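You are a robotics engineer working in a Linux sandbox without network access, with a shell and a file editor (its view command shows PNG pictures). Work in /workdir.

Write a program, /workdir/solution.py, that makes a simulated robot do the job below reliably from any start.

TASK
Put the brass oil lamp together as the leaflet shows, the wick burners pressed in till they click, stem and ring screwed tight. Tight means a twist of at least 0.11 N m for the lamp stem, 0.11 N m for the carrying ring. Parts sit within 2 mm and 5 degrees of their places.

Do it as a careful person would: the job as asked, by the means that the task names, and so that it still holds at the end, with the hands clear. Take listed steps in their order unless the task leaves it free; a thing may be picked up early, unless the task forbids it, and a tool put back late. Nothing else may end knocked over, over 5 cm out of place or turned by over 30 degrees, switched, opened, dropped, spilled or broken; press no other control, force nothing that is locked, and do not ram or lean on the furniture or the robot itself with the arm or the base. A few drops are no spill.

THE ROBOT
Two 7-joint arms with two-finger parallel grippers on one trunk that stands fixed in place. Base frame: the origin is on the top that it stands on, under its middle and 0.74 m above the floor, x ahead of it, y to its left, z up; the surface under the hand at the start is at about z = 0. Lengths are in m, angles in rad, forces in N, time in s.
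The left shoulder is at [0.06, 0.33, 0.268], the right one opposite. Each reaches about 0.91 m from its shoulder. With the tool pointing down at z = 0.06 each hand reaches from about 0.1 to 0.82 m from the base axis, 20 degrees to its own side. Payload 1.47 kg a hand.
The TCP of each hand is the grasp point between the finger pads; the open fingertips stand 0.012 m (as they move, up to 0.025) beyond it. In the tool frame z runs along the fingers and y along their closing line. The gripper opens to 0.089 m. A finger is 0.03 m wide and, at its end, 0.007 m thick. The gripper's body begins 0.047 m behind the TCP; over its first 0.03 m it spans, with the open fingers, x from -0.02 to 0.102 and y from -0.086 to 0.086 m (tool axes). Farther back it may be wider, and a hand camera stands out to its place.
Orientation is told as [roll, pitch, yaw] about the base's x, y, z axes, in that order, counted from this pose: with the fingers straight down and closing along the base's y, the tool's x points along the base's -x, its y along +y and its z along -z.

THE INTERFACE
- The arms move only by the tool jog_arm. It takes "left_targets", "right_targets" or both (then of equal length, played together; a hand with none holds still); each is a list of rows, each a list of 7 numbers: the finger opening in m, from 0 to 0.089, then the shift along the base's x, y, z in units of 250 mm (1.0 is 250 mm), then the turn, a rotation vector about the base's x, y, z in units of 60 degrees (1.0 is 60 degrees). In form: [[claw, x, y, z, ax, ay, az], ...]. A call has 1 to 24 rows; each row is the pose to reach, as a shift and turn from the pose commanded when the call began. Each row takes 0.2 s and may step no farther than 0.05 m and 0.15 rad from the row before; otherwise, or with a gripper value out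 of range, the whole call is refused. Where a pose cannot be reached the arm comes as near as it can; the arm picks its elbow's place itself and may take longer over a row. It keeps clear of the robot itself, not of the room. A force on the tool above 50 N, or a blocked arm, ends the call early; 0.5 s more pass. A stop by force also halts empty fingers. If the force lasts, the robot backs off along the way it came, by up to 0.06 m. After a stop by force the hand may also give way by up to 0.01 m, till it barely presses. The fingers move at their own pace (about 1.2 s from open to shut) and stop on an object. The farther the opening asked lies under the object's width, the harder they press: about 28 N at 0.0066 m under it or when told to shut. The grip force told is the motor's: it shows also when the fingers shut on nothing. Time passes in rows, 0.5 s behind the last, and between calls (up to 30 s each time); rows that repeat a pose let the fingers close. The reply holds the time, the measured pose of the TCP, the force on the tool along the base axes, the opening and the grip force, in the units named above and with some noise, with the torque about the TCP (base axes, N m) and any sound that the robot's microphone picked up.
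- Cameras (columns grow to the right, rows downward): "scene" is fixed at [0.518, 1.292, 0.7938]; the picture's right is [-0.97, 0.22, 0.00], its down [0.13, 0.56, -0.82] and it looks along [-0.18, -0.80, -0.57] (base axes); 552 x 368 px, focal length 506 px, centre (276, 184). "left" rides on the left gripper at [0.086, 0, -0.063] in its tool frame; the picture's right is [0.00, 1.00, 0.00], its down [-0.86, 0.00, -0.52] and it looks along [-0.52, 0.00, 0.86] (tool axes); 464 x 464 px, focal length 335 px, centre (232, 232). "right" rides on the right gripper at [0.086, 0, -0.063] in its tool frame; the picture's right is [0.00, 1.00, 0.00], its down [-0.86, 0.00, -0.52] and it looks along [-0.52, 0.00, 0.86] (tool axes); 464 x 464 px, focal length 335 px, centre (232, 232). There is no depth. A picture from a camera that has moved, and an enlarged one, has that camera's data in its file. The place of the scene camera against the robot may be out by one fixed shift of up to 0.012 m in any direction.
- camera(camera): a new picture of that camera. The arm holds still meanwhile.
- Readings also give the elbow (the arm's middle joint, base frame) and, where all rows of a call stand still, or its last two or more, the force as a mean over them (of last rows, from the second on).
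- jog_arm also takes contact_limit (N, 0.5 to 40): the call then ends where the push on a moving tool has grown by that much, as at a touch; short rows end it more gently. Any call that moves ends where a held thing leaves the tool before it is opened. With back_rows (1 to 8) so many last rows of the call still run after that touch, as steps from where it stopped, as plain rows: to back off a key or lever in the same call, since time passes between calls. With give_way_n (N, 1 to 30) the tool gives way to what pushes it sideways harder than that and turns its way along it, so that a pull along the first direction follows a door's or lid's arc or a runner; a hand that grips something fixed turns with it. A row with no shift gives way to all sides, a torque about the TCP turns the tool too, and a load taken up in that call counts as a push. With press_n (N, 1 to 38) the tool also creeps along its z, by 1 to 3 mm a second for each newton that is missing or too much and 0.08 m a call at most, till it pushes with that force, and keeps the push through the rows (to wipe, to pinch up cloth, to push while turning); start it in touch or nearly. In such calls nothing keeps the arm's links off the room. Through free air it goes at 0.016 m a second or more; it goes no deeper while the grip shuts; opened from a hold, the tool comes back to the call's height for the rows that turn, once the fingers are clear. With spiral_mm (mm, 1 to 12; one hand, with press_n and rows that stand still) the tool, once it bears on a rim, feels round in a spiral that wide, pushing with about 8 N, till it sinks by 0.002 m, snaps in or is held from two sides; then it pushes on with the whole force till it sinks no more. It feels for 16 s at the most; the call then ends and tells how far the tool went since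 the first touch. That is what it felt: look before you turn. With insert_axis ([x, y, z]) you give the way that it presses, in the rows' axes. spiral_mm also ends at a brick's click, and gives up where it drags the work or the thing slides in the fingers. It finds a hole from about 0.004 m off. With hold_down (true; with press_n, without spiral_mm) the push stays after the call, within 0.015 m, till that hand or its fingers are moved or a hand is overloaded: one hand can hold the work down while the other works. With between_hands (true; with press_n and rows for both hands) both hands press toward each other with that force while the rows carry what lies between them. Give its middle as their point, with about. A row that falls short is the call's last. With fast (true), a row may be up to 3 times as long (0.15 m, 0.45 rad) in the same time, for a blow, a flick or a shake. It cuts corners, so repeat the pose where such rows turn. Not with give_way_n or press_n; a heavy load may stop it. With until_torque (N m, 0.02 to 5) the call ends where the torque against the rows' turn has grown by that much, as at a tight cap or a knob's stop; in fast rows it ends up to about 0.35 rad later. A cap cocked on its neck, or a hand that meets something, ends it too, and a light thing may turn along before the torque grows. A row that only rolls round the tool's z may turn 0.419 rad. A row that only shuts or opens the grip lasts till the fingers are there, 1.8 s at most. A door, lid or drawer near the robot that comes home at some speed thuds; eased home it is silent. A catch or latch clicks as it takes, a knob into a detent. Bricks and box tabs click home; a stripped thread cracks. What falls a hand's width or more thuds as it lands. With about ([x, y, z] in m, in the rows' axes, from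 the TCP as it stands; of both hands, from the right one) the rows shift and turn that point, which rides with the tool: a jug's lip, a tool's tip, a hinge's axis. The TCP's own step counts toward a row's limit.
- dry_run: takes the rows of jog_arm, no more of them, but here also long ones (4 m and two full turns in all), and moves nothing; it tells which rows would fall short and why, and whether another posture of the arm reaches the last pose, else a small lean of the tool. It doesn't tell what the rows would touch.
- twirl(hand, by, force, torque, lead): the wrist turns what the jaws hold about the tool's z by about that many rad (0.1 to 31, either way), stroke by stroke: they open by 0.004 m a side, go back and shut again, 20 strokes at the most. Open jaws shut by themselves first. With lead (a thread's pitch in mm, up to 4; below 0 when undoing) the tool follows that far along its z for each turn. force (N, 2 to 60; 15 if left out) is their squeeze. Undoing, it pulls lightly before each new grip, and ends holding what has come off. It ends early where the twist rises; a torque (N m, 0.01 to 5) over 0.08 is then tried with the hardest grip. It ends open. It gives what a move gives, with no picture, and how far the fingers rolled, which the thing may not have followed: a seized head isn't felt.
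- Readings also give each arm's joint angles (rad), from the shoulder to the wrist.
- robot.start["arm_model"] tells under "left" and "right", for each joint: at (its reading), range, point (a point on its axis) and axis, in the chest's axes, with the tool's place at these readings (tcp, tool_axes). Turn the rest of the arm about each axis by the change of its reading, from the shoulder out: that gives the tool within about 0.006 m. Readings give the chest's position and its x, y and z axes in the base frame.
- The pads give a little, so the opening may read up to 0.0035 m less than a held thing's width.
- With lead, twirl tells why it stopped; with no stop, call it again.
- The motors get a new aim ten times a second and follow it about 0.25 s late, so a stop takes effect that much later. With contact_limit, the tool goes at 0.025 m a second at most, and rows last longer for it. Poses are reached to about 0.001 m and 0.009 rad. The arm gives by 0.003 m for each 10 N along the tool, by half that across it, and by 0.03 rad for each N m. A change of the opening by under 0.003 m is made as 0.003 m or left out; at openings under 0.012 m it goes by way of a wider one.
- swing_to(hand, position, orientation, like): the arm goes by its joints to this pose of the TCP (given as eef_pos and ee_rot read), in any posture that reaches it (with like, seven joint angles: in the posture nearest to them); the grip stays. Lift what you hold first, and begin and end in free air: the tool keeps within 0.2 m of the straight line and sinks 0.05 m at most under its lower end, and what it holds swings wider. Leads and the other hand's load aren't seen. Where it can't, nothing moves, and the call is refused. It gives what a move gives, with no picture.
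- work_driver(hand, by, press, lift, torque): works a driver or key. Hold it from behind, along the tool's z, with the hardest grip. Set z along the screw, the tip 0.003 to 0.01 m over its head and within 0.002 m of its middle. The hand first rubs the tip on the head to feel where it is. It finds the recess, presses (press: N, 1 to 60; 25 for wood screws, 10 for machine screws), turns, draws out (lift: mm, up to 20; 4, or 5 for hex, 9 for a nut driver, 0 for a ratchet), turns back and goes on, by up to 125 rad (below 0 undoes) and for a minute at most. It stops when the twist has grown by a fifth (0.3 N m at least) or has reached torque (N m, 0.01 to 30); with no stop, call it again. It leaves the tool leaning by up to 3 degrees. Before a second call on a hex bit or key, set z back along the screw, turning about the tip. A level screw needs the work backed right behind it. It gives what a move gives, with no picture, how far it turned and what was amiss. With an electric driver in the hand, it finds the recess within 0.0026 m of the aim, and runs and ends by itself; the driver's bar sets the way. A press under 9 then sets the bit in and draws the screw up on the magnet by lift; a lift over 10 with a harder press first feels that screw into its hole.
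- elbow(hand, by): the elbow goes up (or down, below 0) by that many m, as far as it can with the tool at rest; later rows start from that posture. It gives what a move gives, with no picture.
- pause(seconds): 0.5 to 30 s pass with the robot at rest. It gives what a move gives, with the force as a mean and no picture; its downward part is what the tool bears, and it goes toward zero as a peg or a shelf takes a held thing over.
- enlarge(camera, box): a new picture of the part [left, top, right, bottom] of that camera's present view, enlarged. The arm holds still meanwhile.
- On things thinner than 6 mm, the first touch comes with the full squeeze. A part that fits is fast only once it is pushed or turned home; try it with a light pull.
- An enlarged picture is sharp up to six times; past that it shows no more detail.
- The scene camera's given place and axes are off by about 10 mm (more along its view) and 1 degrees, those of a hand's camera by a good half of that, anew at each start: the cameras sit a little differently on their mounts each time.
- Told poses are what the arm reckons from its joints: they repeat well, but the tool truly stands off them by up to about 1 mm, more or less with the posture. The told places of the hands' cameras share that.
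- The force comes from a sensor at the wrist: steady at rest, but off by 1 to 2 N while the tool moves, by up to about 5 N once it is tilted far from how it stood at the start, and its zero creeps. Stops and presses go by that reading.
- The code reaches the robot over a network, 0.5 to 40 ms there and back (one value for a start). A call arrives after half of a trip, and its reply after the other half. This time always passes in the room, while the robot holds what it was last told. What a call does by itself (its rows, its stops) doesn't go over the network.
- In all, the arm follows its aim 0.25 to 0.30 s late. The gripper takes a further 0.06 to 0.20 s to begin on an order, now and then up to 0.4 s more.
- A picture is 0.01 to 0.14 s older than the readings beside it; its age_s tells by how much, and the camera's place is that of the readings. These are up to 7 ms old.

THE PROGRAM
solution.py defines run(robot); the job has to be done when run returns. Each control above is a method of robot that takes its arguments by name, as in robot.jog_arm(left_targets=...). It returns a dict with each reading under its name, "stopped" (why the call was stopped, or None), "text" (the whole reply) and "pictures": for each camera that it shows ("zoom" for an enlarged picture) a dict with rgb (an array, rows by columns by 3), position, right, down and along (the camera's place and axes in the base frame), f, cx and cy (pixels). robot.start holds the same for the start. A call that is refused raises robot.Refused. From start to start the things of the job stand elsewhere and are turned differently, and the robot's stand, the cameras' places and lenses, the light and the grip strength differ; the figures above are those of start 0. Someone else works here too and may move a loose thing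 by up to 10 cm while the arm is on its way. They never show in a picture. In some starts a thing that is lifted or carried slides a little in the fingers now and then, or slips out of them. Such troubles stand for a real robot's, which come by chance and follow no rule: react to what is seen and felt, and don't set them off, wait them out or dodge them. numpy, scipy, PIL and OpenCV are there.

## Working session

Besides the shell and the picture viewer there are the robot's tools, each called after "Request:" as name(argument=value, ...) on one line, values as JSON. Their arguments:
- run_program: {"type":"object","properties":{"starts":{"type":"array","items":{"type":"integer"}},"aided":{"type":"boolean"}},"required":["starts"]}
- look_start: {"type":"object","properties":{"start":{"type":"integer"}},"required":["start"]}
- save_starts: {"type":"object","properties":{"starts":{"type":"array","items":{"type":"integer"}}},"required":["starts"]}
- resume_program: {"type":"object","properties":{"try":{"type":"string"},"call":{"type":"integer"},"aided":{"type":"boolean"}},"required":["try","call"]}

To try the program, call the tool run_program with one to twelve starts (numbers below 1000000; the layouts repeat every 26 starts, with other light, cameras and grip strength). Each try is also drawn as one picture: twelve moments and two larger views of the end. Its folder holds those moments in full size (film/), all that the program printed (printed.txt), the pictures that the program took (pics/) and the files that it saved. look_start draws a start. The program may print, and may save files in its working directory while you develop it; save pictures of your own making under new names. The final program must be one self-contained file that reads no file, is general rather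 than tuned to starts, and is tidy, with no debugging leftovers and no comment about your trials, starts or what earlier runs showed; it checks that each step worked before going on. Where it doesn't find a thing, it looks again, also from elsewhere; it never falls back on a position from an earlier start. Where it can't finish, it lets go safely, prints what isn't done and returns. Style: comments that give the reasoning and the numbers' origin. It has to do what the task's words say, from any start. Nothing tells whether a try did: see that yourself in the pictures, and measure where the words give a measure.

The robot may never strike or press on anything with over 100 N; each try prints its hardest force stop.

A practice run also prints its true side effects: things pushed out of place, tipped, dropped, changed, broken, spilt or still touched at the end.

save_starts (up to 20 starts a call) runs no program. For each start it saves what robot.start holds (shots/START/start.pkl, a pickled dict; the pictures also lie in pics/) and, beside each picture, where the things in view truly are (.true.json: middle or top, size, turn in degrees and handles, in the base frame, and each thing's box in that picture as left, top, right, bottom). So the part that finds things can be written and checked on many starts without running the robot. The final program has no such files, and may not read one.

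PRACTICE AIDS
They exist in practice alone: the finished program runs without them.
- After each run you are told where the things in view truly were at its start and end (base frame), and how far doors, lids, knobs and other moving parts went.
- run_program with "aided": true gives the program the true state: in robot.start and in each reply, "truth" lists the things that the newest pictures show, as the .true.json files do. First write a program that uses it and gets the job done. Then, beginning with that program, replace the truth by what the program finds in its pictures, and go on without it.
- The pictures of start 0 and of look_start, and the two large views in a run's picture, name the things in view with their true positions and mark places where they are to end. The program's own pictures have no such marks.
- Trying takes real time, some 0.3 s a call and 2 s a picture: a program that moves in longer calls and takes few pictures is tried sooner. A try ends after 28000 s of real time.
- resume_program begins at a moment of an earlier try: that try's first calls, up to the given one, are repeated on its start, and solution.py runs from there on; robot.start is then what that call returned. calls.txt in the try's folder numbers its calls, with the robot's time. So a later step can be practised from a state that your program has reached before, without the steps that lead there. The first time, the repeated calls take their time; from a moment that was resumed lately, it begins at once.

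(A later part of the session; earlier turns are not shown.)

```bash
cd /workdir && cat src/50_motion.py
```

```text
# ---------------------------------------------------------------- moving an arm

OPEN = 0.089
TRAVEL_GAP = 0.015
LOW_PARTS = 0.05        # hands travel above this height, in case a part has been moved under their way

JOINT_WEIGHTS = (1, 1, 0.8, 0.8, 0.4, 0.4, 0.15)      # roughly how far each joint moves the hand

Load = namedtuple("Load", "name grip width")       # a part in the hand; grip is its pose in the tool frame


class NoWay(Trouble):
    """No route was found, or a move was refused; the arm stands in free air."""


class Arm:
    def __init__(self, robot, hand, readings, world):
        self.robot, self.hand, self.readings, self.world = robot, hand, readings, world
        self.kin = Kinematics(robot.start["arm_model"][hand], np.array(robot.start["chest position"]))
        self.other = None
        self.asked = OPEN              # the opening last asked for
        self.load = None
        self.clicks = 0                # heard during this arm's moves
        self.at_work = False           # it stands at the lamp, and must not be sent away
        self.parkings = []             # (posture, its balls) for standing out of the other arm's way
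        self.aim, self.shunned, self.trail = None, [], []
        self.dice = np.random.default_rng(0)
        first = robot.start["pictures"][hand]
        self.camera = inv(self.pose) @ frame(np.c_[first["right"], first["down"], first["along"]], first["position"])
        self.f, self.size = first["f"], len(first["rgb"])
        self.mount = np.zeros(6)       # correction of the camera's told place and axes
        self.white = np.ones(3, np.float32)      # gains that take out the camera's colour cast

    # -- readings

    def call(self, control, **arguments):
        try:
            reply = getattr(self.robot, control)(**arguments)
        except self.robot.Refused as why:
            raise NoWay(f"the {self.hand} arm refused {control}: {why}") from None
        self.readings.update(reply)
        self.clicks += any(word in str(reply.get("heard")) for word in ("click", "snap"))
        return reply

    def reading(self, name):
        return np.array(self.readings[f"{self.hand}_{name}"])

    @property
    def q(self):
        return self.reading("joint angles")

    @property
    def pose(self):
        R = Rotation.from_euler("xyz", self.reading("ee_rot")).as_matrix() @ tool_axes(0)
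        return frame(R, self.reading("eef_pos"))

    @property
    def width(self):
        return float(self.reading("grip_width"))

    def force(self):
        self.call("pause", seconds=0.5)
        return self.reading("mean force")

    def twist(self, point):
        """The torque on the tool about the vertical through a point."""
        force = self.force()
        return (self.reading("moment") + np.cross(self.pose[:3, 3] - point, force))[2]

    # -- clearance

    def with_load(self, balls):
        if self.load:
            points = apply(self.load.grip, thinned(KIT[self.load.name].sparse, 0.016))
            balls = np.vstack([balls, np.c_[points, np.full(len(points), 0.012)]])
        return balls

    def body(self, q=None):
        """All the balls of this arm in one posture."""
        links = self.kin.links(self.q if q is None else q)
        hand = riding(links[:, 7:] @ self.kin.tool, self.with_load(hand_balls(self.width)))
        return np.vstack([self.kin.balls(links)[0], hand[0]])

    def clearance(self, q, working=False, opening=None, planning=False):
        """Least gap of each posture to anything.  A working gripper's gap to things on the table
        is left to hand_gap.  In planning, the other arm is taken to make way if it can."""
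        world, links, link = self.world, self.kin.links(q), ARM_BALLS[:, 0]
        arm, T = self.kin.balls(links), links[:, 7] @ self.kin.tool
        opening = self.width if opening is None else opening
        hand, guard = riding(T[:, None], self.with_load(hand_balls(opening))), riding(T[:, None], guard_balls(opening))

        def from_link(first):
            return np.concatenate([arm[:, link >= first], hand], 1)

        def gaps_to(balls):
            return np.minimum(ball_gaps(from_link(2), balls), ball_gaps(guard, balls) + TRAVEL_GAP)

        others = [b for _, b in self.other.parkings] if planning and self.other.can_make_way else [self.other.body()]
        gaps = [np.max([gaps_to(balls) for balls in others], 0),
                ball_gaps(from_link(2), POST),
                ball_gaps(guard, world.columns) + 0.012,
                ball_gaps(guard, arm[:, (link == 1) | (link == 2)]) + 0.02,
                ball_gaps(from_link(5), arm[:, link <= 2]) + 0.008,       # the balls are about that much too large
                ball_gaps(hand, arm[:, (link == 3) | (link == 4)]) + 0.008,
                # swing_to takes some other posture if the elbow would end more than 0.03 m under the TCP,
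                # and will not point the tool upward.
                self.kin.elbow(links)[:, 2] + 0.03 - T[:, 2, 3],
                0.25 * (0.3 - T[:, 2, 2])]
        if working:
            gaps += [world.distance(arm[:, link >= 1]), world.wall_distance(hand)]
        else:
            gaps += [world.distance(from_link(1)), (hand[..., 2] - hand[..., 3]).min(1) - LOW_PARTS]
        return np.min(gaps, 0)

    def shun(self):
        """Makes the posture last aimed at dearer, so that a retry goes about it differently."""
        self.shunned += [] if self.aim is None else [self.aim]
        self.aim = None

    def distaste(self, q):
        return sum(1.5 * np.exp(-(norm((q - p) * JOINT_WEIGHTS) / 0.25) ** 2) for p in self.shunned)

    # -- travel by the joints

    def waypoint(self, start, goal, n):
        """A posture to try in round n: somewhere above the straight way, or drawn in as when parked,
        or one that the arm came by."""
        if n % 5 == 4 and n // 5 < len(self.trail):
            return self.trail[-1 - n // 5]
        middle = start + self.dice.random() * (goal - start) + [0, -0.2, 0, -0.2, 0, 0, 0]
        q = self.dice.normal(middle, min(0.2 + n / 50, 1.2) * self.dice.uniform(0.4, 1))
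        if n > 20 and n % 5 < 2:
            q[[1, 3, 4, 5]] = self.dice.normal([-0.7 * np.cos(q[2]), 2.1, 0, 1.7], 0.25)
        return np.clip(q, self.kin.low + 0.1, self.kin.high - 0.1)

    def route(self, goal, room=TRAVEL_GAP, rounds=600):
        """Postures to pass on a clear way to the goal: two trees are grown toward each other."""
        start = self.q
        ends = self.clearance(np.array([start, goal]))

        def advance(a, b):
            """The postures from a toward b as far as they are clear, and whether that is all the way."""
            q = np.linspace(a, b, int(np.abs(b - a).max() / 0.04) + 2)
            # An end that stands close to something may be left and reached, with a growing gap.
            need = np.minimum(*(g - 0.003 + 0.03 * norm(q - e) for g, e in zip(ends, (start, goal))))
            for first in range(0, len(q), 16):
                clear = self.clearance(q[first:first + 16]) >= need[first:first + 16].clip(None, room)
                if not clear.all():
                    return q[:first + clear.argmin()], False
            return q, True

        def shortened(path):
            last = next((i for i in range(len(path) - 1, 1, -1) if advance(path[0], path[i])[1]), 1)
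            return [path[last]] + (shortened(path[last:]) if last < len(path) - 1 else [])

        if advance(start, goal)[1]:
            return [goal]
        trees = [[start]], [[goal]]
        for n in range(rounds):
            target = self.waypoint(start, goal, n)
            for tree in trees[::1 if n % 2 else -1]:
                path = min(tree, key=lambda p: norm((p[-1] - target) * JOINT_WEIGHTS) + 0.1 * len(p))
                q, arrived = advance(path[-1], target)
                q = q if arrived else q[:-4]
                if len(q) < 3 or self.kin.strain(q[-1:])[0] > 1.2:
                    break
                target = q[-1]
                tree.append(path + [target])
            else:
                if arrived:
                    return shortened(trees[0][-1] + trees[1][-1][-2::-1])
        raise NoWay(f"no clear way for the {self.hand} arm")

    def swing(self, goal, depth=0):
        """One straight stretch in joint space, cut up where swing_to would not take it whole."""
        start = self.q
        way = self.kin.tool_pose(np.linspace(start, goal, 15))
        p = way[:, :3, 3]
        if depth > 2 or (norm(p - np.linspace(p[0], p[-1], 15)).max() < 0.15 and p[:, 2].min() > p[[0, -1], 2].min() - 0.03):
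            angles = Rotation.from_matrix(way[-1, :3, :3] @ tool_axes(0)).as_euler("xyz")
            try:
                reply = self.call("swing_to", hand=self.hand, position=p[-1].tolist(),
                                  orientation=angles.tolist(), like=goal.tolist())
            except NoWay:
                if depth > 4 or np.abs(goal - start).max() < 0.12:
                    raise
            else:
                if reply["stopped"]:
                    raise Trouble(f"the {self.hand} arm was stopped: {reply['stopped']}")
                if norm(self.body() - self.body(goal)).max() > 0.05:
                    raise NoWay(f"the {self.hand} arm took another posture")
                return
        self.swing((start + goal) / 2, depth + 1)
        self.swing(goal, depth + 1)

    def go(self, goal):
        """If the robot will not take a route, one with more room is tried from where it got to."""
        if np.abs(goal - self.q).max() < 0.01:
            return
        if self.clearance(goal, working=True)[0] > 0.004:
            for room in (TRAVEL_GAP, 2 * TRAVEL_GAP):
                route = self.route(goal, room)
                with suppress(NoWay):
                    for q in route:
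                        self.trail.append(self.q)
                        self.swing(q)
                    return
        raise NoWay(f"the {self.hand} arm cannot go there")

    def choose_parkings(self):
        """Drawn in and turned to its own side as far as the wall allows.  The shoulder bulges over
        things that lie near the base, so there is one posture for each way that it may point."""
        side = np.sign(self.kin.shoulder[1])
        choices = grid(np.radians([125, 90, 55, 10, -30]), np.radians([0, 90, 180, 270]))
        q, owner = self.kin.postures([frame(tool_axes(side * out + yaw), self.kin.shoulder + 0.26 * level(side * out) + 0.14 * EZ)
                                      for out, yaw in choices], self.q)
        room, strain = self.clearance(q), self.kin.strain(q)
        costs = strain + np.maximum(0, 0.05 - room) / 0.01 + np.abs(choices[owner, 0] - 1.4) + 0.1 * np.abs(q[:, 6])
        tried = []
        for i in np.argsort(costs):
            if room[i] > 0.025 and strain[i] < 1 and all(abs(wrap(q[i, 0] - p[0])) > 0.9 for p, _ in self.parkings) \
                    and all(norm(q[i, :3] - p[:3]) > 0.8 for p in tried):
                tried.append(q[i])
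                with suppress(NoWay):
                    self.route(q[i], rounds=200)
                    self.parkings.append((q[i], self.body(q[i])))

    @property
    def can_make_way(self):
        return bool(self.parkings) and not self.load and not self.at_work

    def make_room(self, postures, ample=False):
        """Has the other arm go to a near parking place, if it is in the way of any of these postures."""
        needed, other = np.vstack([self.body(q) for q in postures]), self.other

        def room(balls):
            return min(ball_gaps(needed, balls), 0.25 if ample else 0.08)

        present = room(other.body())
        if other.can_make_way and (ample or present < 0.04):
            for q, balls in sorted(other.parkings, key=lambda p: 0.003 * norm(p[0] - other.q) - room(p[1])):
                with suppress(NoWay):
                    return other.go(q) if room(balls) > present else None
            raise NoWay(f"the {other.hand} arm cannot make way")

    def travel(self, postures):
        """Goes to the last of the postures, once there is room for all of them."""
        self.aim = postures[-1]
        self.make_room(postures)
        try:
            self.go(postures[-1])
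        except NoWay:
            self.make_room([*postures, *np.linspace(self.q, postures[-1], 5)], ample=True)
            self.go(postures[-1])

    def postures_along(self, poses):
        return self.follow(self.q[None], [T[None] for T in poses])[0][0]

    def follow(self, q, poses):
        """The postures that the tool's straight way through the poses leads to from each of q."""
        steps, good = [q], np.ones(len(q), bool)
        for goals in poses:
            q, arrived = self.kin.solve(goals, q, 8)
            good &= arrived & (np.abs(q - steps[-1]).max(1) < 1.0)
            steps.append(q)
        return np.stack(steps, 1), good

    def best_postures(self, ways, opening):
        """For each way (equally long lists of tool poses): its cost, and its postures; the cost is
        infinite where the arm cannot go that way."""
        ways = np.array(ways)
        costs, best = np.full(len(ways), np.inf), np.zeros(ways.shape[:2] + (7,))
        q, owner = self.kin.postures(ways[:, 0], self.q)
        if len(q):
            q, good = self.follow(q, ways[owner, 1:].swapaxes(0, 1))
            flat = q.reshape(-1, 7)
            room = self.clearance(flat, True, opening, planning=True).reshape(len(q), -1).min(1)
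            strain = self.kin.strain(flat).reshape(len(q), -1).max(1)
            cost = (strain ** 2 + strain ** 6 + (np.maximum(0, 0.045 - room) / 0.028) ** 3
                    + 0.08 * norm((q[:, -1] - self.q) * JOINT_WEIGHTS) + self.kin.oddness(q[:, 0]) + self.distaste(q[:, -1]))
            for i in np.flatnonzero(good & (room > 0.008) & (strain < 1.2)):
                if cost[i] < costs[owner[i]]:
                    costs[owner[i]], best[owner[i]] = cost[i], q[i]
        return costs, best

    # -- straight moves of the tool

    def jog(self, shift=(0, 0, 0), turn=(0, 0, 0), step=0.02, turn_step=0.12, rest=0, **options):
        """Shift and turn from the present aim, in even rows; rest adds rows that stand still."""
        shift, turn = np.array(shift, float), np.array(turn, float)
        count = max(1, int(np.ceil(max(norm(shift) / step, norm(turn) / turn_step))))
        done = 0
        while True:
            n = min(count - done, 24 - rest)
            shares = np.r_[1:n + 1, [n] * rest] / count
            rows = [[self.asked, *(s * shift / 0.25).tolist(), *(s * turn / (60 * DEG)).tolist()] for s in shares]
            reply = self.call("jog_arm", **{f"{self.hand}_targets": rows}, **options)
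            done += n
            if reply["stopped"] or done == count:
                return reply

    def move(self, goal, **options):
        """Straight to a pose in free air."""
        for _ in range(2):
            here = self.pose
            reply = self.jog(goal[:3, 3] - here[:3, 3], rotvec(goal[:3, :3] @ here[:3, :3].T), **options)
            if reply["stopped"]:
                raise Trouble(f"the {self.hand} arm was stopped: {reply['stopped']}")
            distance, angle = gap(self.pose, goal)
            if distance < 2.5 * MM and angle < 1.2 * DEG:
                return
        raise Trouble(f"the {self.hand} arm fell short by {distance / MM:.0f} mm")

    def check_way_down(self, by):
        """Asks the robot beforehand, since it would swerve from a straight way to keep clear of itself."""
        rows = [[self.asked, 0, 0, float(z / 0.25), 0, 0, 0] for z in np.linspace(0, -by, 5)[1:]]
        if "fall short" in self.robot.dry_run(**{f"{self.hand}_targets": rows})["text"]:
            raise NoWay(f"the {self.hand} arm cannot come down there")

    def zero_in(self, goal):
        """Nearer than move gets it.  A joint that reverses jumps by up to a millimetre, so the
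        sideways error is taken out by halves."""
        self.move(goal, contact_limit=4)
        for _ in range(4):
            error = (goal - self.pose)[:3, 3] * (1, 1, 0)
            if norm(error) > 0.35 * MM:
                self.jog(error / 2)

    def lower(self, height, limit, step=5 * MM):
        """Straight down to a height, or till the push has grown by limit; gives the way that is left."""
        self.jog((height - self.pose[2, 3]) * EZ, step=step, contact_limit=limit)
        return self.pose[2, 3] - height

    def grip(self, opening):
        self.asked = float(np.clip(opening, 0, OPEN))
        self.jog(rest=1)

    @property
    def holding(self):
        """The pads give by up to 3.5 mm."""
        return bool(self.load) and self.width > self.load.width - min(7 * MM, 0.7 * self.load.width)

    def withdraw(self):
        """Straight out from among things, till the arm is free to swing: upward with a load,
        else along the fingers or upward, whichever leaves more room."""
        self.at_work = False
        here, boxes = self.pose, hand_boxes(self.width)
        points = self.world.points(apply(here, 0.015 * EZ))
        lengths = np.arange(0, 0.23, 0.01)
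        best = (-np.inf, None)
        for way in [EZ] if self.load else [-here[:3, 2], unit(EZ - here[:3, 2]), EZ]:
            q = self.postures_along([shifted(here, way * d) for d in lengths[1:]])
            room = self.clearance(q)
            possible = np.minimum.accumulate((self.clearance(q, True) > min(0.004, room[0])) & (self.kin.slack(q) > 0.02))
            merit = np.where(possible, np.minimum(room, 0.022), -1) - 0.01 * lengths
            length = lengths[merit.argmax()]
            tightest = min(hand_gap(shifted(here, way * d), boxes, points) for d in np.arange(0.004, length + 0.005, 0.004))
            best = max(best, (merit.max() + 10 * min(tightest, 3 * MM), way * length), key=lambda b: b[0])
        if norm(best[1]):
            self.jog(best[1], step=0.012)
```

```bash
cd /workdir && cat src/80_grips.py src/40_world.py src/20_parts.py
```

```text
# ---------------------------------------------------------------- choosing a grip

# Places on the pads, in the tool's x and z, where the middle of the held stretch may come to lie.
PAD_X, PAD_Z = np.arange(-15, 15.1, 1.5)[:, None] * MM, np.arange(-3, 29, 1.0) * MM
AMPLE, SCANT = 4.5 * MM, 1.3 * MM       # gaps: no worry, and just over the arm's error
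PLAY = 10 * MM                          # how much wider than the part the fingers come down
LET_GO = 7 * MM                         # and how much they open to let go
HOVER = 0.07

Plan = namedtuple("Plan", "cost arm grip width goal postures")


def careful_boxes(opening, shut_to=None):
    """Far from the pads, an error of a degree or two counts: the gripper's body is taken 4 mm larger."""
    boxes = hand_boxes(opening, shut_to)
    boxes[8:] += np.array([[-4], [4]]) * MM
    return boxes


def table_gaps(R, centre, boxes):
    """The gripper's height over the table, for each place of the centre on the pads."""
    return centre[2] + (boxes * R[2]).min(1).sum(1).min() - PAD_X * R[2, 0] - PAD_Z * R[2, 2]


def point_gaps(local, boxes):
    """Likewise its gap to points, which are given from the centre along the tool's axes."""
    squares = np.full((PAD_X.size, PAD_Z.size), AMPLE ** 2, np.float32)
    least, most = np.array([PAD_X.min(), 0, PAD_Z.min()]) - AMPLE, np.array([PAD_X.max(), 0, PAD_Z.max()]) + AMPLE
    local = inside(local, boxes[:, 0].min(0) - most, boxes[:, 1].max(0) - least)
    for low, high in boxes if len(local) else []:
        near = inside(local, low - most, high - least)
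        if len(near):
            dx, dy, dz = (np.maximum(0, np.maximum(low[i] - v, v - high[i])).astype(np.float32) ** 2
                          for i, v in enumerate(near[:, i, None, None] + by for i, by in enumerate((PAD_X, 0, PAD_Z))))
            squares = np.minimum(squares, (dx + dy + dz).min(0))
    return np.sqrt(squares)


def column_cost(world, R, centre, opening):
    """For the same places: the robot stops short where a guard ball touches an arm's column."""
    near = world.columns[norm(world.columns[:, :3] - centre) < 0.27]
    if not len(near):
        return 0
    balls = riding(frame(R, centre), guard_balls(opening))
    gaps = ball_gaps(balls - (PAD_X[..., None] * np.r_[R[:, 0], 0] + PAD_Z[:, None] * np.r_[R[:, 2], 0])[:, :, None], near)
    return np.where(gaps < -2 * MM, np.inf, (np.maximum(0, 12 * MM - gaps) / (10 * MM)) ** 2)


def gap_cost(gaps):
    return np.where(gaps < SCANT, np.inf, (np.maximum(0, AMPLE - gaps) / (3 * MM)) ** 3)


def hold_cost(axis, length, width):
    """A long line of contact, well inside the pads' edges, keeps the part from pivoting."""
    t = np.linspace(-length / 2, length / 2, 21)[:, None, None]
    from_edge = np.minimum(0.015 - np.abs(PAD_X + t * axis[0]), fingertip(width) - PAD_Z - t * axis[2])
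    line = ramp(from_edge, 0.5 * MM, 3.5 * MM).mean(0) * length
    off_centre = (PAD_X ** 2 + (PAD_Z - 0.008) ** 2) / 0.04 ** 2
    return np.where(line < 1.5 * MM, np.inf, 7 * MM / np.maximum(line, MM) + off_centre)


@lru_cache(maxsize=None)
def own_cost(shape, hold, side, pitch):
    """How well the pads hold the part, and how clear of it the rest of the gripper stays."""
    R, boxes = hold.axes @ tool_axes(side, pitch), careful_boxes(hold.width + PLAY, hold.width)
    local = (shape.cloud - hold.centre) @ R
    beside = local[np.abs(local[:, 1]) > hold.width / 2 + 0.5 * MM]       # the rest lies between the pads
    gaps = np.minimum(point_gaps(beside, boxes[[0, 1, 2, 4, 5, 6]]), point_gaps(local, boxes[[3, *range(7, 13)]]))
    return np.float32(hold_cost(hold.axes[:, 2] @ R, hold.length, hold.width) + gap_cost(gaps))


def tilt_cost(R):
    """Upright tools reach best, and feel forces best."""
    return 0.3 * (np.arccos(np.clip(-R[2, 2], -1, 1)) / (45 * DEG)) ** 2 + 2 * R[2, 1] ** 2


def upward(tool, by):
    """The way straight up from a pose, which is the way down to it too."""
    return [shifted(tool, h * EZ) for h in np.linspace(0, by, 3)]


def way_is_free(world, tool, by, boxes, without):
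    points = world.points(apply(tool, 0.015 * EZ), without)
    return all(hand_gap(shifted(tool, h * EZ), boxes, points) > 0.6 * MM for h in np.arange(0, by, 0.006))


class Grips:
    """Searches the ways to move one part, while all else stays where it is."""

    def __init__(self, arms, world, name):
        self.arms, self.world, self.name, self.shape = arms, world, name, KIT[name]
        self.surroundings, self.rooms, self.reaches = {}, {}, {}        # results that are asked for again and again

    def room_cost(self, hold, T, R, play):
        """With the part at T and the tool's axes R in the part's frame, for each place on the pads."""
        place, R = apply(T, hold.centre), T[:3, :3] @ R
        if R[2, 2] > 0.1 or abs(R[2, 1]) > 0.72:
            return np.inf
        spot = tuple(place.round(4))
        key = (hold, play, spot, *R.round(3).ravel())
        if key not in self.rooms:
            boxes = careful_boxes(hold.width + play, hold.width)
            gaps = table_gaps(R, place, boxes)
            if gaps.max() >= SCANT:
                if spot not in self.surroundings:
                    self.surroundings[spot] = self.world.points(place, [self.name]) - place
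                gaps = np.minimum(gaps, point_gaps(self.surroundings[spot] @ R, boxes))
            cost = gap_cost(gaps) + tilt_cost(R) + column_cost(self.world, R, place, hold.width + play)
            self.rooms[key] = np.float32(cost) if np.isfinite(cost).any() else np.inf
        return self.rooms[key]

    def choices(self, pose, goals):
        """(cost, part's pose in the tool frame, width, goal) for every grip with which the gripper has
        room both where the part lies and at a goal."""
        choices, ups = [], np.array(goals)[:, 2, :3]
        for hold in self.shape.holds:
            for pitch, side in grid(np.arange(-180, 180, 7.5), hold.sides) * DEG:
                R = hold.axes @ tool_axes(side, pitch)
                if (ups @ R[:, 2]).min() > 0.1:
                    continue
                cost = self.room_cost(hold, pose, R, PLAY)
                if np.isfinite(cost).any():
                    cost = cost + own_cost(self.shape, hold, side, pitch)
                for goal in goals if np.isfinite(cost).any() else []:
                    total = cost + self.room_cost(hold, goal, R, LET_GO)
                    i, k = np.unravel_index(total.argmin(), total.shape)
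                    if np.isfinite(total[i, k]):
                        grip = frame(R.T, (PAD_X[i, 0], 0, PAD_Z[k]) - R.T @ hold.centre)
                        choices.append((total[i, k], grip, hold.width, goal))
        return sorted(choices, key=lambda c: c[0])

    def reaching(self, arm, tools, by):
        """Costs and postures, worked out once for tool poses within a centimetre or so of each other."""
        keys = [(arm, by, *T[:3, :3].round(2).ravel(), *(T[:3, 3] / 0.012).round()) for T in tools]
        new = {key: upward(T, by) for key, T in zip(keys, tools) if key not in self.reaches}
        if new:
            opening = self.shape.holds[0].width + PLAY
            self.reaches.update(zip(new, zip(*arm.best_postures(list(new.values()), opening))))
        return [self.reaches[key] for key in keys]

    def plan(self, pose, goals, rise):
        """The cheapest way for one hand to take the part and lower it by rise to one of the goals, or None."""
        choices, best = self.choices(pose, goals), None
        for first in range(0, len(choices), 200):
            batch, plans = choices[first:first + 200], []
            if best and best.cost < batch[0][0] + 0.7:
                break
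            for arm in self.arms:
                takes = self.reaching(arm, [pose @ inv(c[1]) for c in batch], HOVER)
                takes = [(c, take) for c, take in zip(batch, takes) if np.isfinite(take[0])]
                puts = self.reaching(arm, [c[3] @ inv(c[1]) for c, _ in takes], rise)
                plans += [Plan(c[0] + take[0] + put[0], arm, *c[1:], take[1]) for (c, take), put in zip(takes, puts)]
            for plan in sorted(plans, key=lambda p: p.cost)[:40]:
                if plan.cost >= (best.cost if best else np.inf):
                    break
                if all(way_is_free(self.world, T @ inv(plan.grip), by, hand_boxes(plan.width + play, plan.width), [self.name])
                       for T, by, play in ((pose, HOVER, PLAY), (plan.goal, rise, LET_GO))):
                    best = plan
        return best


def best_way(arms, world, tools, by, opening, without, shut_to=None, stroke=()):
    """Of several tool poses, the one that an arm best comes straight down to, and from which it can
    make the motions of the stroke: (arm, index, postures)."""
    boxes, points = careful_boxes(opening, shut_to), world.points(apply(tools[0], 0.015 * EZ), without)
    paths = [[motion @ T for motion in stroke[::-1]] + upward(T, by) for T in tools]
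    gaps = [min(hand_gap(T, boxes, points) for T in path[:-2]) for path in paths]
    room = [gap_cost(max(g, SCANT)) + tilt_cost(T) + 100 * (g <= 0) for g, T in zip(gaps, tools)]
    ways = []
    for arm in arms:
        costs, postures = arm.best_postures(paths, opening)
        ways += [(cost + room[i], arm, i, postures[i]) for i, cost in enumerate(costs) if np.isfinite(cost)]
    for _, arm, i, postures in sorted(ways, key=lambda w: w[0]):
        if way_is_free(world, tools[i], by, hand_boxes(opening, shut_to), without):
            return arm, i, postures
    raise NoWay("no hand gets there")


def free_spots(world, name):
    """A few places on the table with room all round, handy for both arms."""
    spots = grid(np.arange(0.2, 0.6, 0.02), np.arange(-0.4, 0.6, 0.02), [0])
    spots = spots[on_plan(cv2.erode(world.top, np.ones((35, 35))), spots) > 0]
    things = np.vstack([world.furniture] + [apply(T, KIT[n].sparse) for n, T in world.poses.items() if n != name])
    room = np.minimum(cKDTree(things[:, :2]).query(spots[:, :2])[0], norm(spots - world.poses["foot"][:3, 3]) - 0.12)
    merit = np.minimum(room, 0.14) - 0.3 * sum(np.maximum(0, np.abs(norm(spots - base) - 0.45) - 0.1) for base in world.bases)
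    chosen = []
    for i in np.argsort(-merit):
        if room[i] > min(KIT[name].reach, 0.065) + 0.015 and all(norm(spots[i] - s) > 0.1 for s in chosen):
            chosen.append(spots[i])
    return chosen[:4]

# ---------------------------------------------------------------- what stands in the way

def bar(back, half_width, fronts):
    """A block along x, from (x of its front, height) pairs."""
    return slices("steel", [np.array([(x, -half_width, z), (x, half_width, z), (back, half_width, z), (back, -half_width, z)])
                            for x, z in fronts])


# The robot's fixed parts, measured from pictures: the mast of the camera post as balls (x, y, z, radius),
# the socket and clamp that it stands in, and an arm's base with its cable plugs.
POST = np.array([(*p, 0.026) for p in np.linspace((-0.01, 0, 0.1), (-0.15, 0, 0.7), 18)] + [(-0.14, 0, 0.77, 0.08)])
POST_BASE = lathe("steel", [(50, 0), (50, 45), (36, 75)]) + bar(-130, 26, [(55, 45), (82, 106)])
ARM_BASE = lathe("steel", [(63, 0), (63, 8), (49, 135)]) + bar(-100, 25, [(-40, 10), (-40, 50)])


class World:
    """Where the parts and the furniture were last seen."""

    def __init__(self, bases):
        self.poses = {}                        # parts that are not in a hand
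        self.bases = bases                     # where the arms stand on the table
        self.stand = POST_BASE + [piece for base in bases for piece in placed(ARM_BASE, frame(p=base))]
        self.stand_points = thinned(np.vstack([skin(points, 4 * MM) for _, points in self.stand]), 3 * MM)
        self.columns = np.array([(*base[:2], z, 0.046) for base in bases for z in np.arange(0, 0.21, 0.025)])
        self.furniture = self.stand_points     # joined by points on the leaflet and the boards
        self.leaflet = None
        self.boards = []
        self.top = None                        # map of the table top
        self.wall = (EX, 0.62)                 # (normal, distance), until the leaflet is seen
        self._tree = (None, None)

    def pieces(self, without=()):
        return [piece for name, T in self.poses.items() if name not in without for piece in placed(KIT[name].pieces, T)]

    def points(self, near, without=()):
        """Points on everything that a hand at this place could touch, dense where its fingers are."""
        clouds = [apply(T, KIT[name].cloud) for name, T in self.poses.items() if name not in without]
        return graded(np.vstack(clouds + [self.furniture]), near)

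    def tree(self):
        key = (len(self.furniture), [(name, T.tobytes()) for name, T in self.poses.items()])
        if key != self._tree[0]:
            clouds = [apply(T, KIT[name].sparse) for name, T in self.poses.items()]
            self._tree = (key, cKDTree(thinned(np.vstack(clouds + [self.furniture, -EZ]), 0.007)))
        return self._tree[1]

    def distance(self, sets):
        """Least gap between each set of balls and the parts, furniture, table and wall."""
        things = self.tree().query(sets[..., :3], distance_upper_bound=0.11)[0]
        return np.minimum((np.minimum(things, sets[..., 2]) - sets[..., 3]).min(1), self.wall_distance(sets))

    def wall_distance(self, sets):
        return (self.wall[1] - sets @ np.r_[self.wall[0], 1]).min(1)


def graded(points, near):
    away = norm(points - near)
    return np.vstack([points[away < 0.025], thinned(points[(away >= 0.025) & (away < 0.06)], 3 * MM),
                      thinned(points[(away >= 0.06) & (away < 0.26)], 6 * MM)])


def hand_gap(tool, boxes, points):
    """Finer than World.distance, for work close to things: the gripper's gap to the points."""
    close = inside(apply(inv(tool), points), boxes[:, 0].min(0) - 0.012, boxes[:, 1].max(0) + 0.012)
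    return min(box_distance(boxes, close), 0.012)

# ---------------------------------------------------------------- the kit
# Sizes in mm, measured from enlarged side and top views.  Each part's origin is the
# middle of its lower end on the lamp, with z up the stem.

def lathe(colour, profile, at=(0, 0), sides=48):
    """A turned shape from (radius, height) pairs, as convex slices."""
    a = np.arange(sides) * 2 * np.pi / sides
    rings = [np.c_[at[0] + r * np.cos(a), at[1] + r * np.sin(a), np.full(sides, z)] for r, z in profile]
    return slices(colour, rings)


def pipe(colour, path, radius, normal):
    """A round bar along a path that lies in the plane with the given normal."""
    path = np.array(path, float)
    a = np.arange(16)[:, None] * np.pi / 8
    across = unit(np.cross(np.gradient(path, axis=0), normal))
    return slices(colour, [p + radius * (np.cos(a) * normal + np.sin(a) * c) for p, c in zip(path, across)])


def slices(colour, rings):
    return [(colour, np.vstack(pair) * MM) for pair in zip(rings, rings[1:])]


def skin(piece, step=1.5 * MM):
    """Points all over a slice: its wall and its two ends."""
    a, b = np.split(piece, 2)
    shares = np.linspace(0, 1, int(max(norm(a[1] - a[0]), norm(b[1] - b[0])) / step) + 2)
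    a, b = (np.vstack([r + s * (np.roll(r, 1, 0) - r) for s in shares]) for r in (a, b))
    return np.vstack([np.linspace(p, q, int(norm(p - q).max() / step) + 2).reshape(-1, 3)
                      for p, q in ((a, b), (a, a.mean(0)), (b, b.mean(0)))])


def placed(pieces, T):
    return [(colour, apply(T, points)) for colour, points in pieces]


class Hold:
    """Where the fingers may take a part: they close along the y of these axes and touch it on a
    line along their z.  A round hold may be taken from all sides."""

    def __init__(self, centre, length, width, closing=EY, line=EZ, is_round=True):
        self.centre, self.length, self.width = np.array(centre) * MM, length * MM, width * MM
        self.axes = np.c_[np.cross(closing, line), closing, line]
        self.sides = np.arange(0, 360, 15 if is_round else 180)


def band(low, high, width):
    return Hold(EZ * (low + high) / 2, high - low, width)


def ends(height):
    return Hold(EZ * height / 2, 4, height, EZ, EY, False)


class Shape:
    """holds: the best first.
    rests: directions of the part that point up when it lies on a flat top, the usual one first.
    fold: it looks the same after 1/fold of a turn about z (0: after any turn)."""

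    def __init__(self, name, pieces, holds, rests, fold=0):
        self.name, self.pieces, self.holds, self.fold = name, pieces, holds, fold
        self.rests = unit(np.array(rests, float))
        self.corners = np.vstack([points for _, points in pieces])
        self.cloud = thinned(np.vstack([skin(points) for _, points in pieces]), 1.5 * MM)
        self.sparse = thinned(self.cloud, 4 * MM)
        self.height = self.corners[:, 2].max()
        self.middle = EZ * self.height / 2
        self.reach = norm(self.corners - self.middle).max()


CUP_RADIUS, CUP_TOP, SHANK = 55 * MM, 38 * MM, 11 * MM
CUPS = [CUP_RADIUS * level(a * DEG) + CUP_TOP * EZ for a in (270, 30, 150)]


def font_pieces():
    pieces = lathe("brass", [(9.3, 0), (9.3, 3.2), (19.4, 7), (26.2, 14), (29.1, 23), (28.2, 30.7), (23, 40), (23, 50)])
    for cup in CUPS:
        out = level(heading(cup))
        pieces += lathe("brass", [(5, 15), (8.6, 21), (8.6, 38)], cup[:2] / MM, 24)
        pieces += pipe("brass", [r * out + z * EZ for r, z in ((24, 19), (38, 17), (48, 18.7), (55, 19.8))],
                       5.6, np.cross(EZ, out))
    return pieces


def shield_pieces():
    half = np.array([(0, 2.3), (19.9, 10.3), (30.7, 25), (28.8, 38), (16, 44.9), (0, 47)])
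    x, z = np.vstack([half, half[-2:0:-1] * [-1, 1]]).T
    plate = [np.c_[x, np.full(len(x), y), z] for y in (28.7, 31.4)]
    strut = [np.array([(-3, y, 12.5), (3, y, 12.5), (3, y, 17.6), (-3, y, 17.6)]) for y in (8, 29)]
    return slices("copper", plate) + slices("brass", strut) + lathe("brass", [(9, 0), (9, 26)])


def ring_pieces():
    a = np.arange(25) * np.pi / 12
    return (lathe("brass", [(8, 0), (8, 12), (5, 16)])
            + pipe("brass", np.c_[18.1 * np.sin(a), 0 * a, 35.7 - 18.1 * np.cos(a)], 4, EY))


# The foot's lowest 7 mm are a dark pad, so its brass is modelled as undercut.
FOOT = Shape("lamp foot",
             lathe("brass", [(1, 0), (65, 6.8), (58, 12.5), (40, 16), (24, 24), (14, 33), (15.2, 40)])
             + lathe("steel", [(4, 40), (4, 51), (3, 52)]),
             [], [EZ])
STEM = Shape("lamp stem",
             lathe("brass", [(13.7, 0), (13.7, 2.5), (11.3, 5), (12.6, 8), (12.6, 30), (7.7, 39),
                             (11, 43), (11, 46), (4, 46), (4, 190)])
             + lathe("steel", [(4, 190), (4, 194), (3, 194), (3, 205), (2.2, 206)]),
             [band(168, 194, 8), band(50, 76, 8)], [EZ, (1, 0, -0.05)])
BEAD = Shape("glazed bead",
             lathe("blue", [(9, 0), (9, 2.1), (8.2, 5.3), (13, 10), (13, 22), (8.2, 26.7), (9, 29.9), (9, 32)]),
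             [band(10, 22, 26), ends(32)], [EZ, EX])
FONT = Shape("oil font", font_pieces(), [band(19, 31, 58), band(40, 50, 46)], [EZ, (0, -0.56, 0.83)], fold=3)
BURNER = Shape("wick burner",
               lathe("copper", [(2.9, 0), (4, 1), (4, 11), (7, 11), (7, 22), (3.7, 24)])
               + lathe("pale", [(2.8, 24), (3, 30), (1.6, 33)]),
               [band(11, 22, 14), ends(33)], [EX])
LID = Shape("font lid",
            lathe("brass", [(19, 0), (19, 6), (24.1, 6), (24.1, 7.5), (8, 17), (8, 30)]),
            [band(18, 30, 16), band(5, 8.5, 48)], [EZ, (0.82, 0, -0.57)])
SHIELD = Shape("light shield", shield_pieces(), [band(0, 26, 18), ends(26), Hold((0, 30, 36), 5, 3, EY, EX, False)],
               [-EY, (0, -0.09, 1)], fold=1)
RING = Shape("carrying ring", ring_pieces(), [band(0, 12, 16), Hold((0, 0, 35.7), 4, 44, EX, EY), ends(57.8)],
             [(0, 1, -0.09)], fold=2)

# Everything on the table, the most conspicuous first.
KIT = {"foot": FOOT, "stem": STEM, "font": FONT, "shield": SHIELD, "lid": LID, "ring": RING, "bead": BEAD,
       "burner 1": BURNER, "burner 2": BURNER, "burner 3": BURNER}
```

```bash
cd /workdir && cat src/85_scout.py && sed -n 1,75p src/30_arm.py
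```

```text
# ---------------------------------------------------------------- knowing where things are

YAWS = np.arange(0, 360, 15) * DEG


def look_round(arm):
    """Five pictures all round, by turning the wrist alone."""
    q, pictures = arm.q, []
    for q[6] in np.linspace(2.5, -2.5, 5) * (1 if q[6] > 0 else -1):
        with suppress(NoWay):
            arm.swing(q)
        pictures.append(snap(arm))
    return pictures


def spun(T, yaws):
    return [T @ frame(rot(EZ * yaw)) for yaw in yaws]


class Scout:
    """Keeps the world's poses true, by sending the hands' cameras to look."""

    def __init__(self, world, arms):
        self.world, self.arms = world, arms
        self.built = ["foot"]          # what the lamp consists of so far
        self.last_seen = {}            # where to begin the search for a part that is missing

    @property
    def free_arms(self):
        return [arm for arm in self.arms if not arm.load]

    def survey(self):
        """Pictures from well above the tallest thing, then a first map and the cameras' true mounts."""
        world = self.world
        for arm in self.arms:
            arm.jog((0.42 - arm.pose[2, 3]) * EZ, step=0.03)
        pictures = [p for arm in self.arms for p in look_round(arm)]
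        with suppress(Trouble):
            find_leaflet(pictures, world)
        for arm in sorted(self.arms, key=lambda a: a.pose[1, 3] * a.kin.shoulder[1]):
            station = (0.27, 0.48 * arm.kin.shoulder[1], 0.33)      # between the bases, where the arms hid the table
            costs, q = arm.best_postures([[frame(tool_axes(yaw), station)] for yaw in (0, 3)], OPEN)
            with suppress(NoWay):
                arm.go(q[costs.argmin(), 0] if np.isfinite(costs).any() else arm.q)
        pictures += [p for arm in self.arms for p in look_round(arm)]
        for arm in self.arms:
            balance_colours(pictures, arm)
        find_leaflet(pictures, world)
        for picture in pictures:
            hide_leaflet(picture, world)
        find_table_top(pictures, world)
        calibrate_on_foot(pictures, world)
        find_boards(pictures, world)
        doubtful = []
        for name in list(KIT)[1:]:
            guesses = [T for score, T in likely_poses(name, pictures, world)[:3] if score > 0]
            fit = best_fit(KIT[name], guesses, pictures, world.pieces()) if guesses else None
            if fit and fit.quality > 0.4:
                world.poses[name] = fit.pose
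            if not fit or fit.quality < CREDIBLE:
                doubtful.append(name)
        for arm in self.arms:
            arm.choose_parkings()
        self.calibrate(pictures)
        for name in doubtful:
            with suppress(Trouble):        # it is sought again when its turn comes
                self.locate(name)

    def calibrate(self, pictures):
        """Close views of the foot's rim from four sides fix each mount to about half a millimetre."""
        foot, close = self.world.poses["foot"], []
        for arm in self.arms:
            own = []
            for slants in ((8,), (35,), (45, 55), (25,)):
                with suppress(NoWay):
                    own.append(look([arm], [apply(foot, FOOT.sparse)], slants, own[-2:]))
            close += own
        fit = refine([Fit(FOOT.pieces, foot, ON_TABLE)], pictures + close, calibrate=True)
        self.world.poses["foot"] = fit.pose
        if np.mean([fit.support.get(p, 0) > 2 * FEW for p in close]) < 0.8 and pictures:
            self.locate_lamp()
            self.calibrate([])

    def examine(self, name, guess):
        """Close pictures from two or three sides; tells whether the part is there."""
        shape, pictures = KIT[name], []
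        colours = {colour for colour, _ in shape.pieces} - {"pale", "steel"}
        for slants in ((35, 50) if shape is STEM else (8, 22), (40, 52), (25, 45)):
            points = apply(guess, shape.sparse)
            pictures.append(look(self.free_arms, [points], slants, pictures, margin=0.016))
            if sum(pictures[-1].shows(colour, points).mean() for colour in colours) < 0.05:
                return False
            if len(pictures) > 1:
                fit = recognise(name, guess, pictures, self.world)
                if fit.quality > CREDIBLE and sum(n > FEW for n in fit.support.values()) > 1:
                    self.world.poses[name] = fit.pose
                    return True
                guess = fit.pose if fit.quality > 0.4 else guess
        return False

    def locate(self, name):
        """Measures a loose part where it was; if it is gone, searches the table from there outward."""
        world, shape = self.world, KIT[name]
        if name in world.poses:
            self.last_seen[name] = apply(world.poses[name], shape.middle)
            if self.examine(name, world.poses[name]):
                return
            del world.poses[name]
        hints = [self.last_seen[name]] if name in self.last_seen else world.bases       # the arms hide most
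        unseen = PLAN[::5, ::5][world.top[::5, ::5] > 0] + 0.015 * EZ
        unseen = unseen[np.argsort(np.min([norm(unseen - hint) for hint in hints], 0))]
        pictures, tried = [], []
        while len(unseen) and len(pictures) < 50:
            away = norm(unseen - unseen[0])
            patch, unseen = unseen[away < 0.17], unseen[away > 0.05]
            with suppress(NoWay):
                first = look(self.free_arms, [patch], (10, 25, 40), margin=0.04)
                pictures += [first, look(self.free_arms, [patch], (10, 25, 40), [first], margin=0.04)]
                unseen = unseen[sum(p.sees(unseen) for p in pictures) < 2]
                for score, T in likely_poses(name, pictures[-6:], world)[:9]:
                    spot = apply(T, shape.middle)
                    if score > 0.03 and all(norm(spot - s) > 0.03 for s in tried):
                        tried.append(spot)
                        if self.examine(name, T):
                            return
        raise Trouble(f"the {shape.name} was not found")

    def shift_lamp(self, by):
        for name in self.built:
            self.world.poses[name] = shifted(self.world.poses[name], by * (1, 1, 0))

    def locate_lamp(self):
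        before = self.world.poses["foot"]
        try:
            self.locate("foot")
            by = self.world.poses["foot"][:3, 3] - before[:3, 3]
        finally:
            self.world.poses["foot"] = before
        self.shift_lamp(by)

    def measure(self, arm, name, guesses, stiffness, target, point):
        """Fits a part and the piece of the lamp that it goes on (at point) to the same pictures: one by the
        working arm as it stands and more by the other.  The arms' errors then cancel between the two,
        and both poses come out as the working arm reckons them.  Gives the part's pose."""
        world, shape, base = self.world, KIT[name], self.world.poses[target]
        seat = apply(base, KIT[target].sparse)
        subjects = [apply(guesses[0], shape.sparse), seat[norm(seat - point) < (0.05 if target == "stem" else 0.085)]]
        if target == "stem":
            subjects[1] = subjects[1][subjects[1][:, 2] > max(apply(world.poses[n], KIT[n].corners)[:, 2].max()
                                                              for n in self.built if n != "stem") - 0.025]
        rest = world.pieces([name, target])
        pictures = [snap(arm, np.vstack(subjects), 0.008) if arm else look(self.arms, subjects, (45, 60, 75))]
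        telling = pictures
        for slants in ((55, 70), (45, 60, 75), (35, 55, 80)):
            pictures.append(look([arm.other] if arm else self.arms, subjects, slants, telling))
            lamp = first_good(KIT[target], spun(base, [0, *YAWS[1:8]] if target == "font" else [0]), pictures,
                              freedom((20, 20, 1.5), (1, 1, 20) if target == "font" else 0.05),
                              rest + placed(shape.pieces, guesses[0]))
            part = first_good(shape, guesses, pictures, stiffness, rest + placed(lamp.pieces, lamp.pose))
            lamp.others, lamp.pivot = rest + placed(shape.pieces, part.pose), apply(inv(lamp.pose), point)
            part.pivot = np.zeros(3)
            refine([part, lamp], pictures, (4, 3, 2, 2, 1.4, 1, 0.7, 0.5), anchor=arm and pictures[0])
            if min(part.quality, lamp.quality) > 0.6 and part.spread < 0.13 * MM * len(pictures):
                by = apply(lamp.pose, lamp.pivot * EZ) - apply(base, lamp.pivot * EZ)
                self.shift_lamp(by)
                if target == "font":
                    world.poses[target] = shifted(lamp.pose, -by * EZ)
                return shifted(part.pose, -by * EZ)
            telling = pictures if pictures[0] in lamp.support else pictures[1:]
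        if lamp.quality < 0.6:
            raise LampLost("the lamp is not where it was")
        raise Misplaced(f"the {shape.name} is not as expected")


class LampLost(Trouble):
    """The pictures do not show the lamp at its place."""


class Misplaced(Trouble):
    """They show the lamp, but not the part as it should be."""


def first_good(shape, guesses, pictures, stiffness, others):
    """The fit from the first guess that leads to a plain match, else the best."""
    fits = []
    for T in guesses:
        fits.append(refine([Fit(shape.pieces, T, stiffness, others)], pictures))
        if fits[-1].quality > SURE:
            break
    return max(fits, key=lambda fit: fit.quality)

# ---------------------------------------------------------------- arm model

def chain(link, a, b, radius, count):
    return [(link, *point, radius) for point in np.linspace(a, b, count)]


# Balls that cover the links as they show in the scene pictures: (joints that move the
# ball, x, y, z from the shoulder with all readings at zero, radius).
ARM_BALLS = np.array(
    chain(0, (0, 0, -0.11), (0, 0, -0.065), 0.051, 2)
    + chain(1, (0, 0, 0), (0, -0.06, 0), 0.062, 2)
    + chain(2, (0, -0.06, 0.06), (0, -0.05, 0.11), 0.058, 2)
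    + chain(2, (0, 0, 0.12), (0, 0, 0.19), 0.056, 2)
    + chain(3, (0.025, 0, 0.245), (0.052, 0, 0.293), 0.058, 2)
    + chain(4, (0.052, 0.065, 0.293), (-0.025, 0.06, 0.38), 0.054, 3)
    + chain(4, (-0.025, 0.01, 0.41), (-0.025, 0, 0.47), 0.052, 2)
    + chain(5, (-0.025, 0.025, 0.51), (-0.025, 0.05, 0.635), 0.048, 4)
    + chain(6, (-0.025, 0, 0.635), (-0.1, 0, 0.66), 0.052, 3)
    + chain(6, (-0.101, 0, 0.71), (-0.101, 0, 0.71), 0.046, 1))


class Kinematics:
    """One arm's joints as screws, taken from the start's arm model."""

    def __init__(self, model, chest):
        points = np.array(model["point"] + [model["tcp"]]) + chest
        axes = unit(np.array(model["axis"] + model["tool_axes"]))
        for i, reading in enumerate(model["at"]):
            R = rot(-axes[i] * reading)
            points[i + 1:] = (points[i + 1:] - points[i]) @ R.T + points[i]
            axes[i + 1:] = axes[i + 1:] @ R.T
        self.points, self.axes = points, axes
        self.shoulder = points[0]
        self.tool = frame(rot(rotvec(axes[7:].T)), points[7])
        self.low, self.high = np.array(model["range"]).T
        self.cross = [np.cross(np.eye(3), a) for a in axes[:7]]
        self.sense = axes[0, 2]
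        # A stock of easy postures with the hand low over the table, to start searches from.
        q = np.random.default_rng(0).uniform(self.low, self.high, (50000, 7)) * (0, 1, 1, 1, 1, 1, 0)
        q = np.vstack([q * (1, 1, share, 1, 1, 1, 1) for share in (1, 0.5, -0.4)])
        q = np.vstack([self.usable(batch) for batch in np.array_split(q, 30)])
        headings, rest = self.bearing(self.tool_pose(q))
        q[:, 0] = -self.sense * headings
        self.stock, self.stock_index = q, cKDTree(rest)

    def usable(self, q):
        links = self.links(q)
        T, elbow = links[:, 7] @ self.tool, self.elbow(links)[:, 2]
        q = q[(T[:, 2, 2] < 0.3) & (T[:, 2, 3] > -0.06) & (T[:, 2, 3] < elbow + 0.03) & (elbow > 0.2)]
        return q[self.strain(q) < 1.1]

    def links(self, q):
        """For n postures, the motion of each link from its zero pose: n x 8 x 4 x 4."""
        q = np.atleast_2d(q)
        out = np.tile(np.eye(4), (len(q), 8, 1, 1))
        step = out[:, 0].copy()
        for i, K in enumerate(self.cross):
            angle = q[:, i, None, None]
            R = np.eye(3) + np.sin(angle) * K + (1 - np.cos(angle)) * (K @ K)
            step[:, :3, :3], step[:, :3, 3] = R, self.points[i] - R @ self.points[i]
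            out[:, i + 1] = out[:, i] @ step
        return out

    def tool_pose(self, q):
        return self.links(q)[:, 7] @ self.tool

    def balls(self, links):
        at_zero = ARM_BALLS[:, 1:] * [1, np.sign(self.shoulder[1]), 1, 1] + np.r_[self.shoulder, 0]
        return riding(links[:, ARM_BALLS[:, 0].astype(int)], at_zero)

    def elbow(self, links):
        return links[:, 3, :3] @ np.r_[self.points[3], 1]

    def jacobian(self, links):
        """Tool speed for each joint's speed; turns are weighed with a 0.3 m lever."""
```

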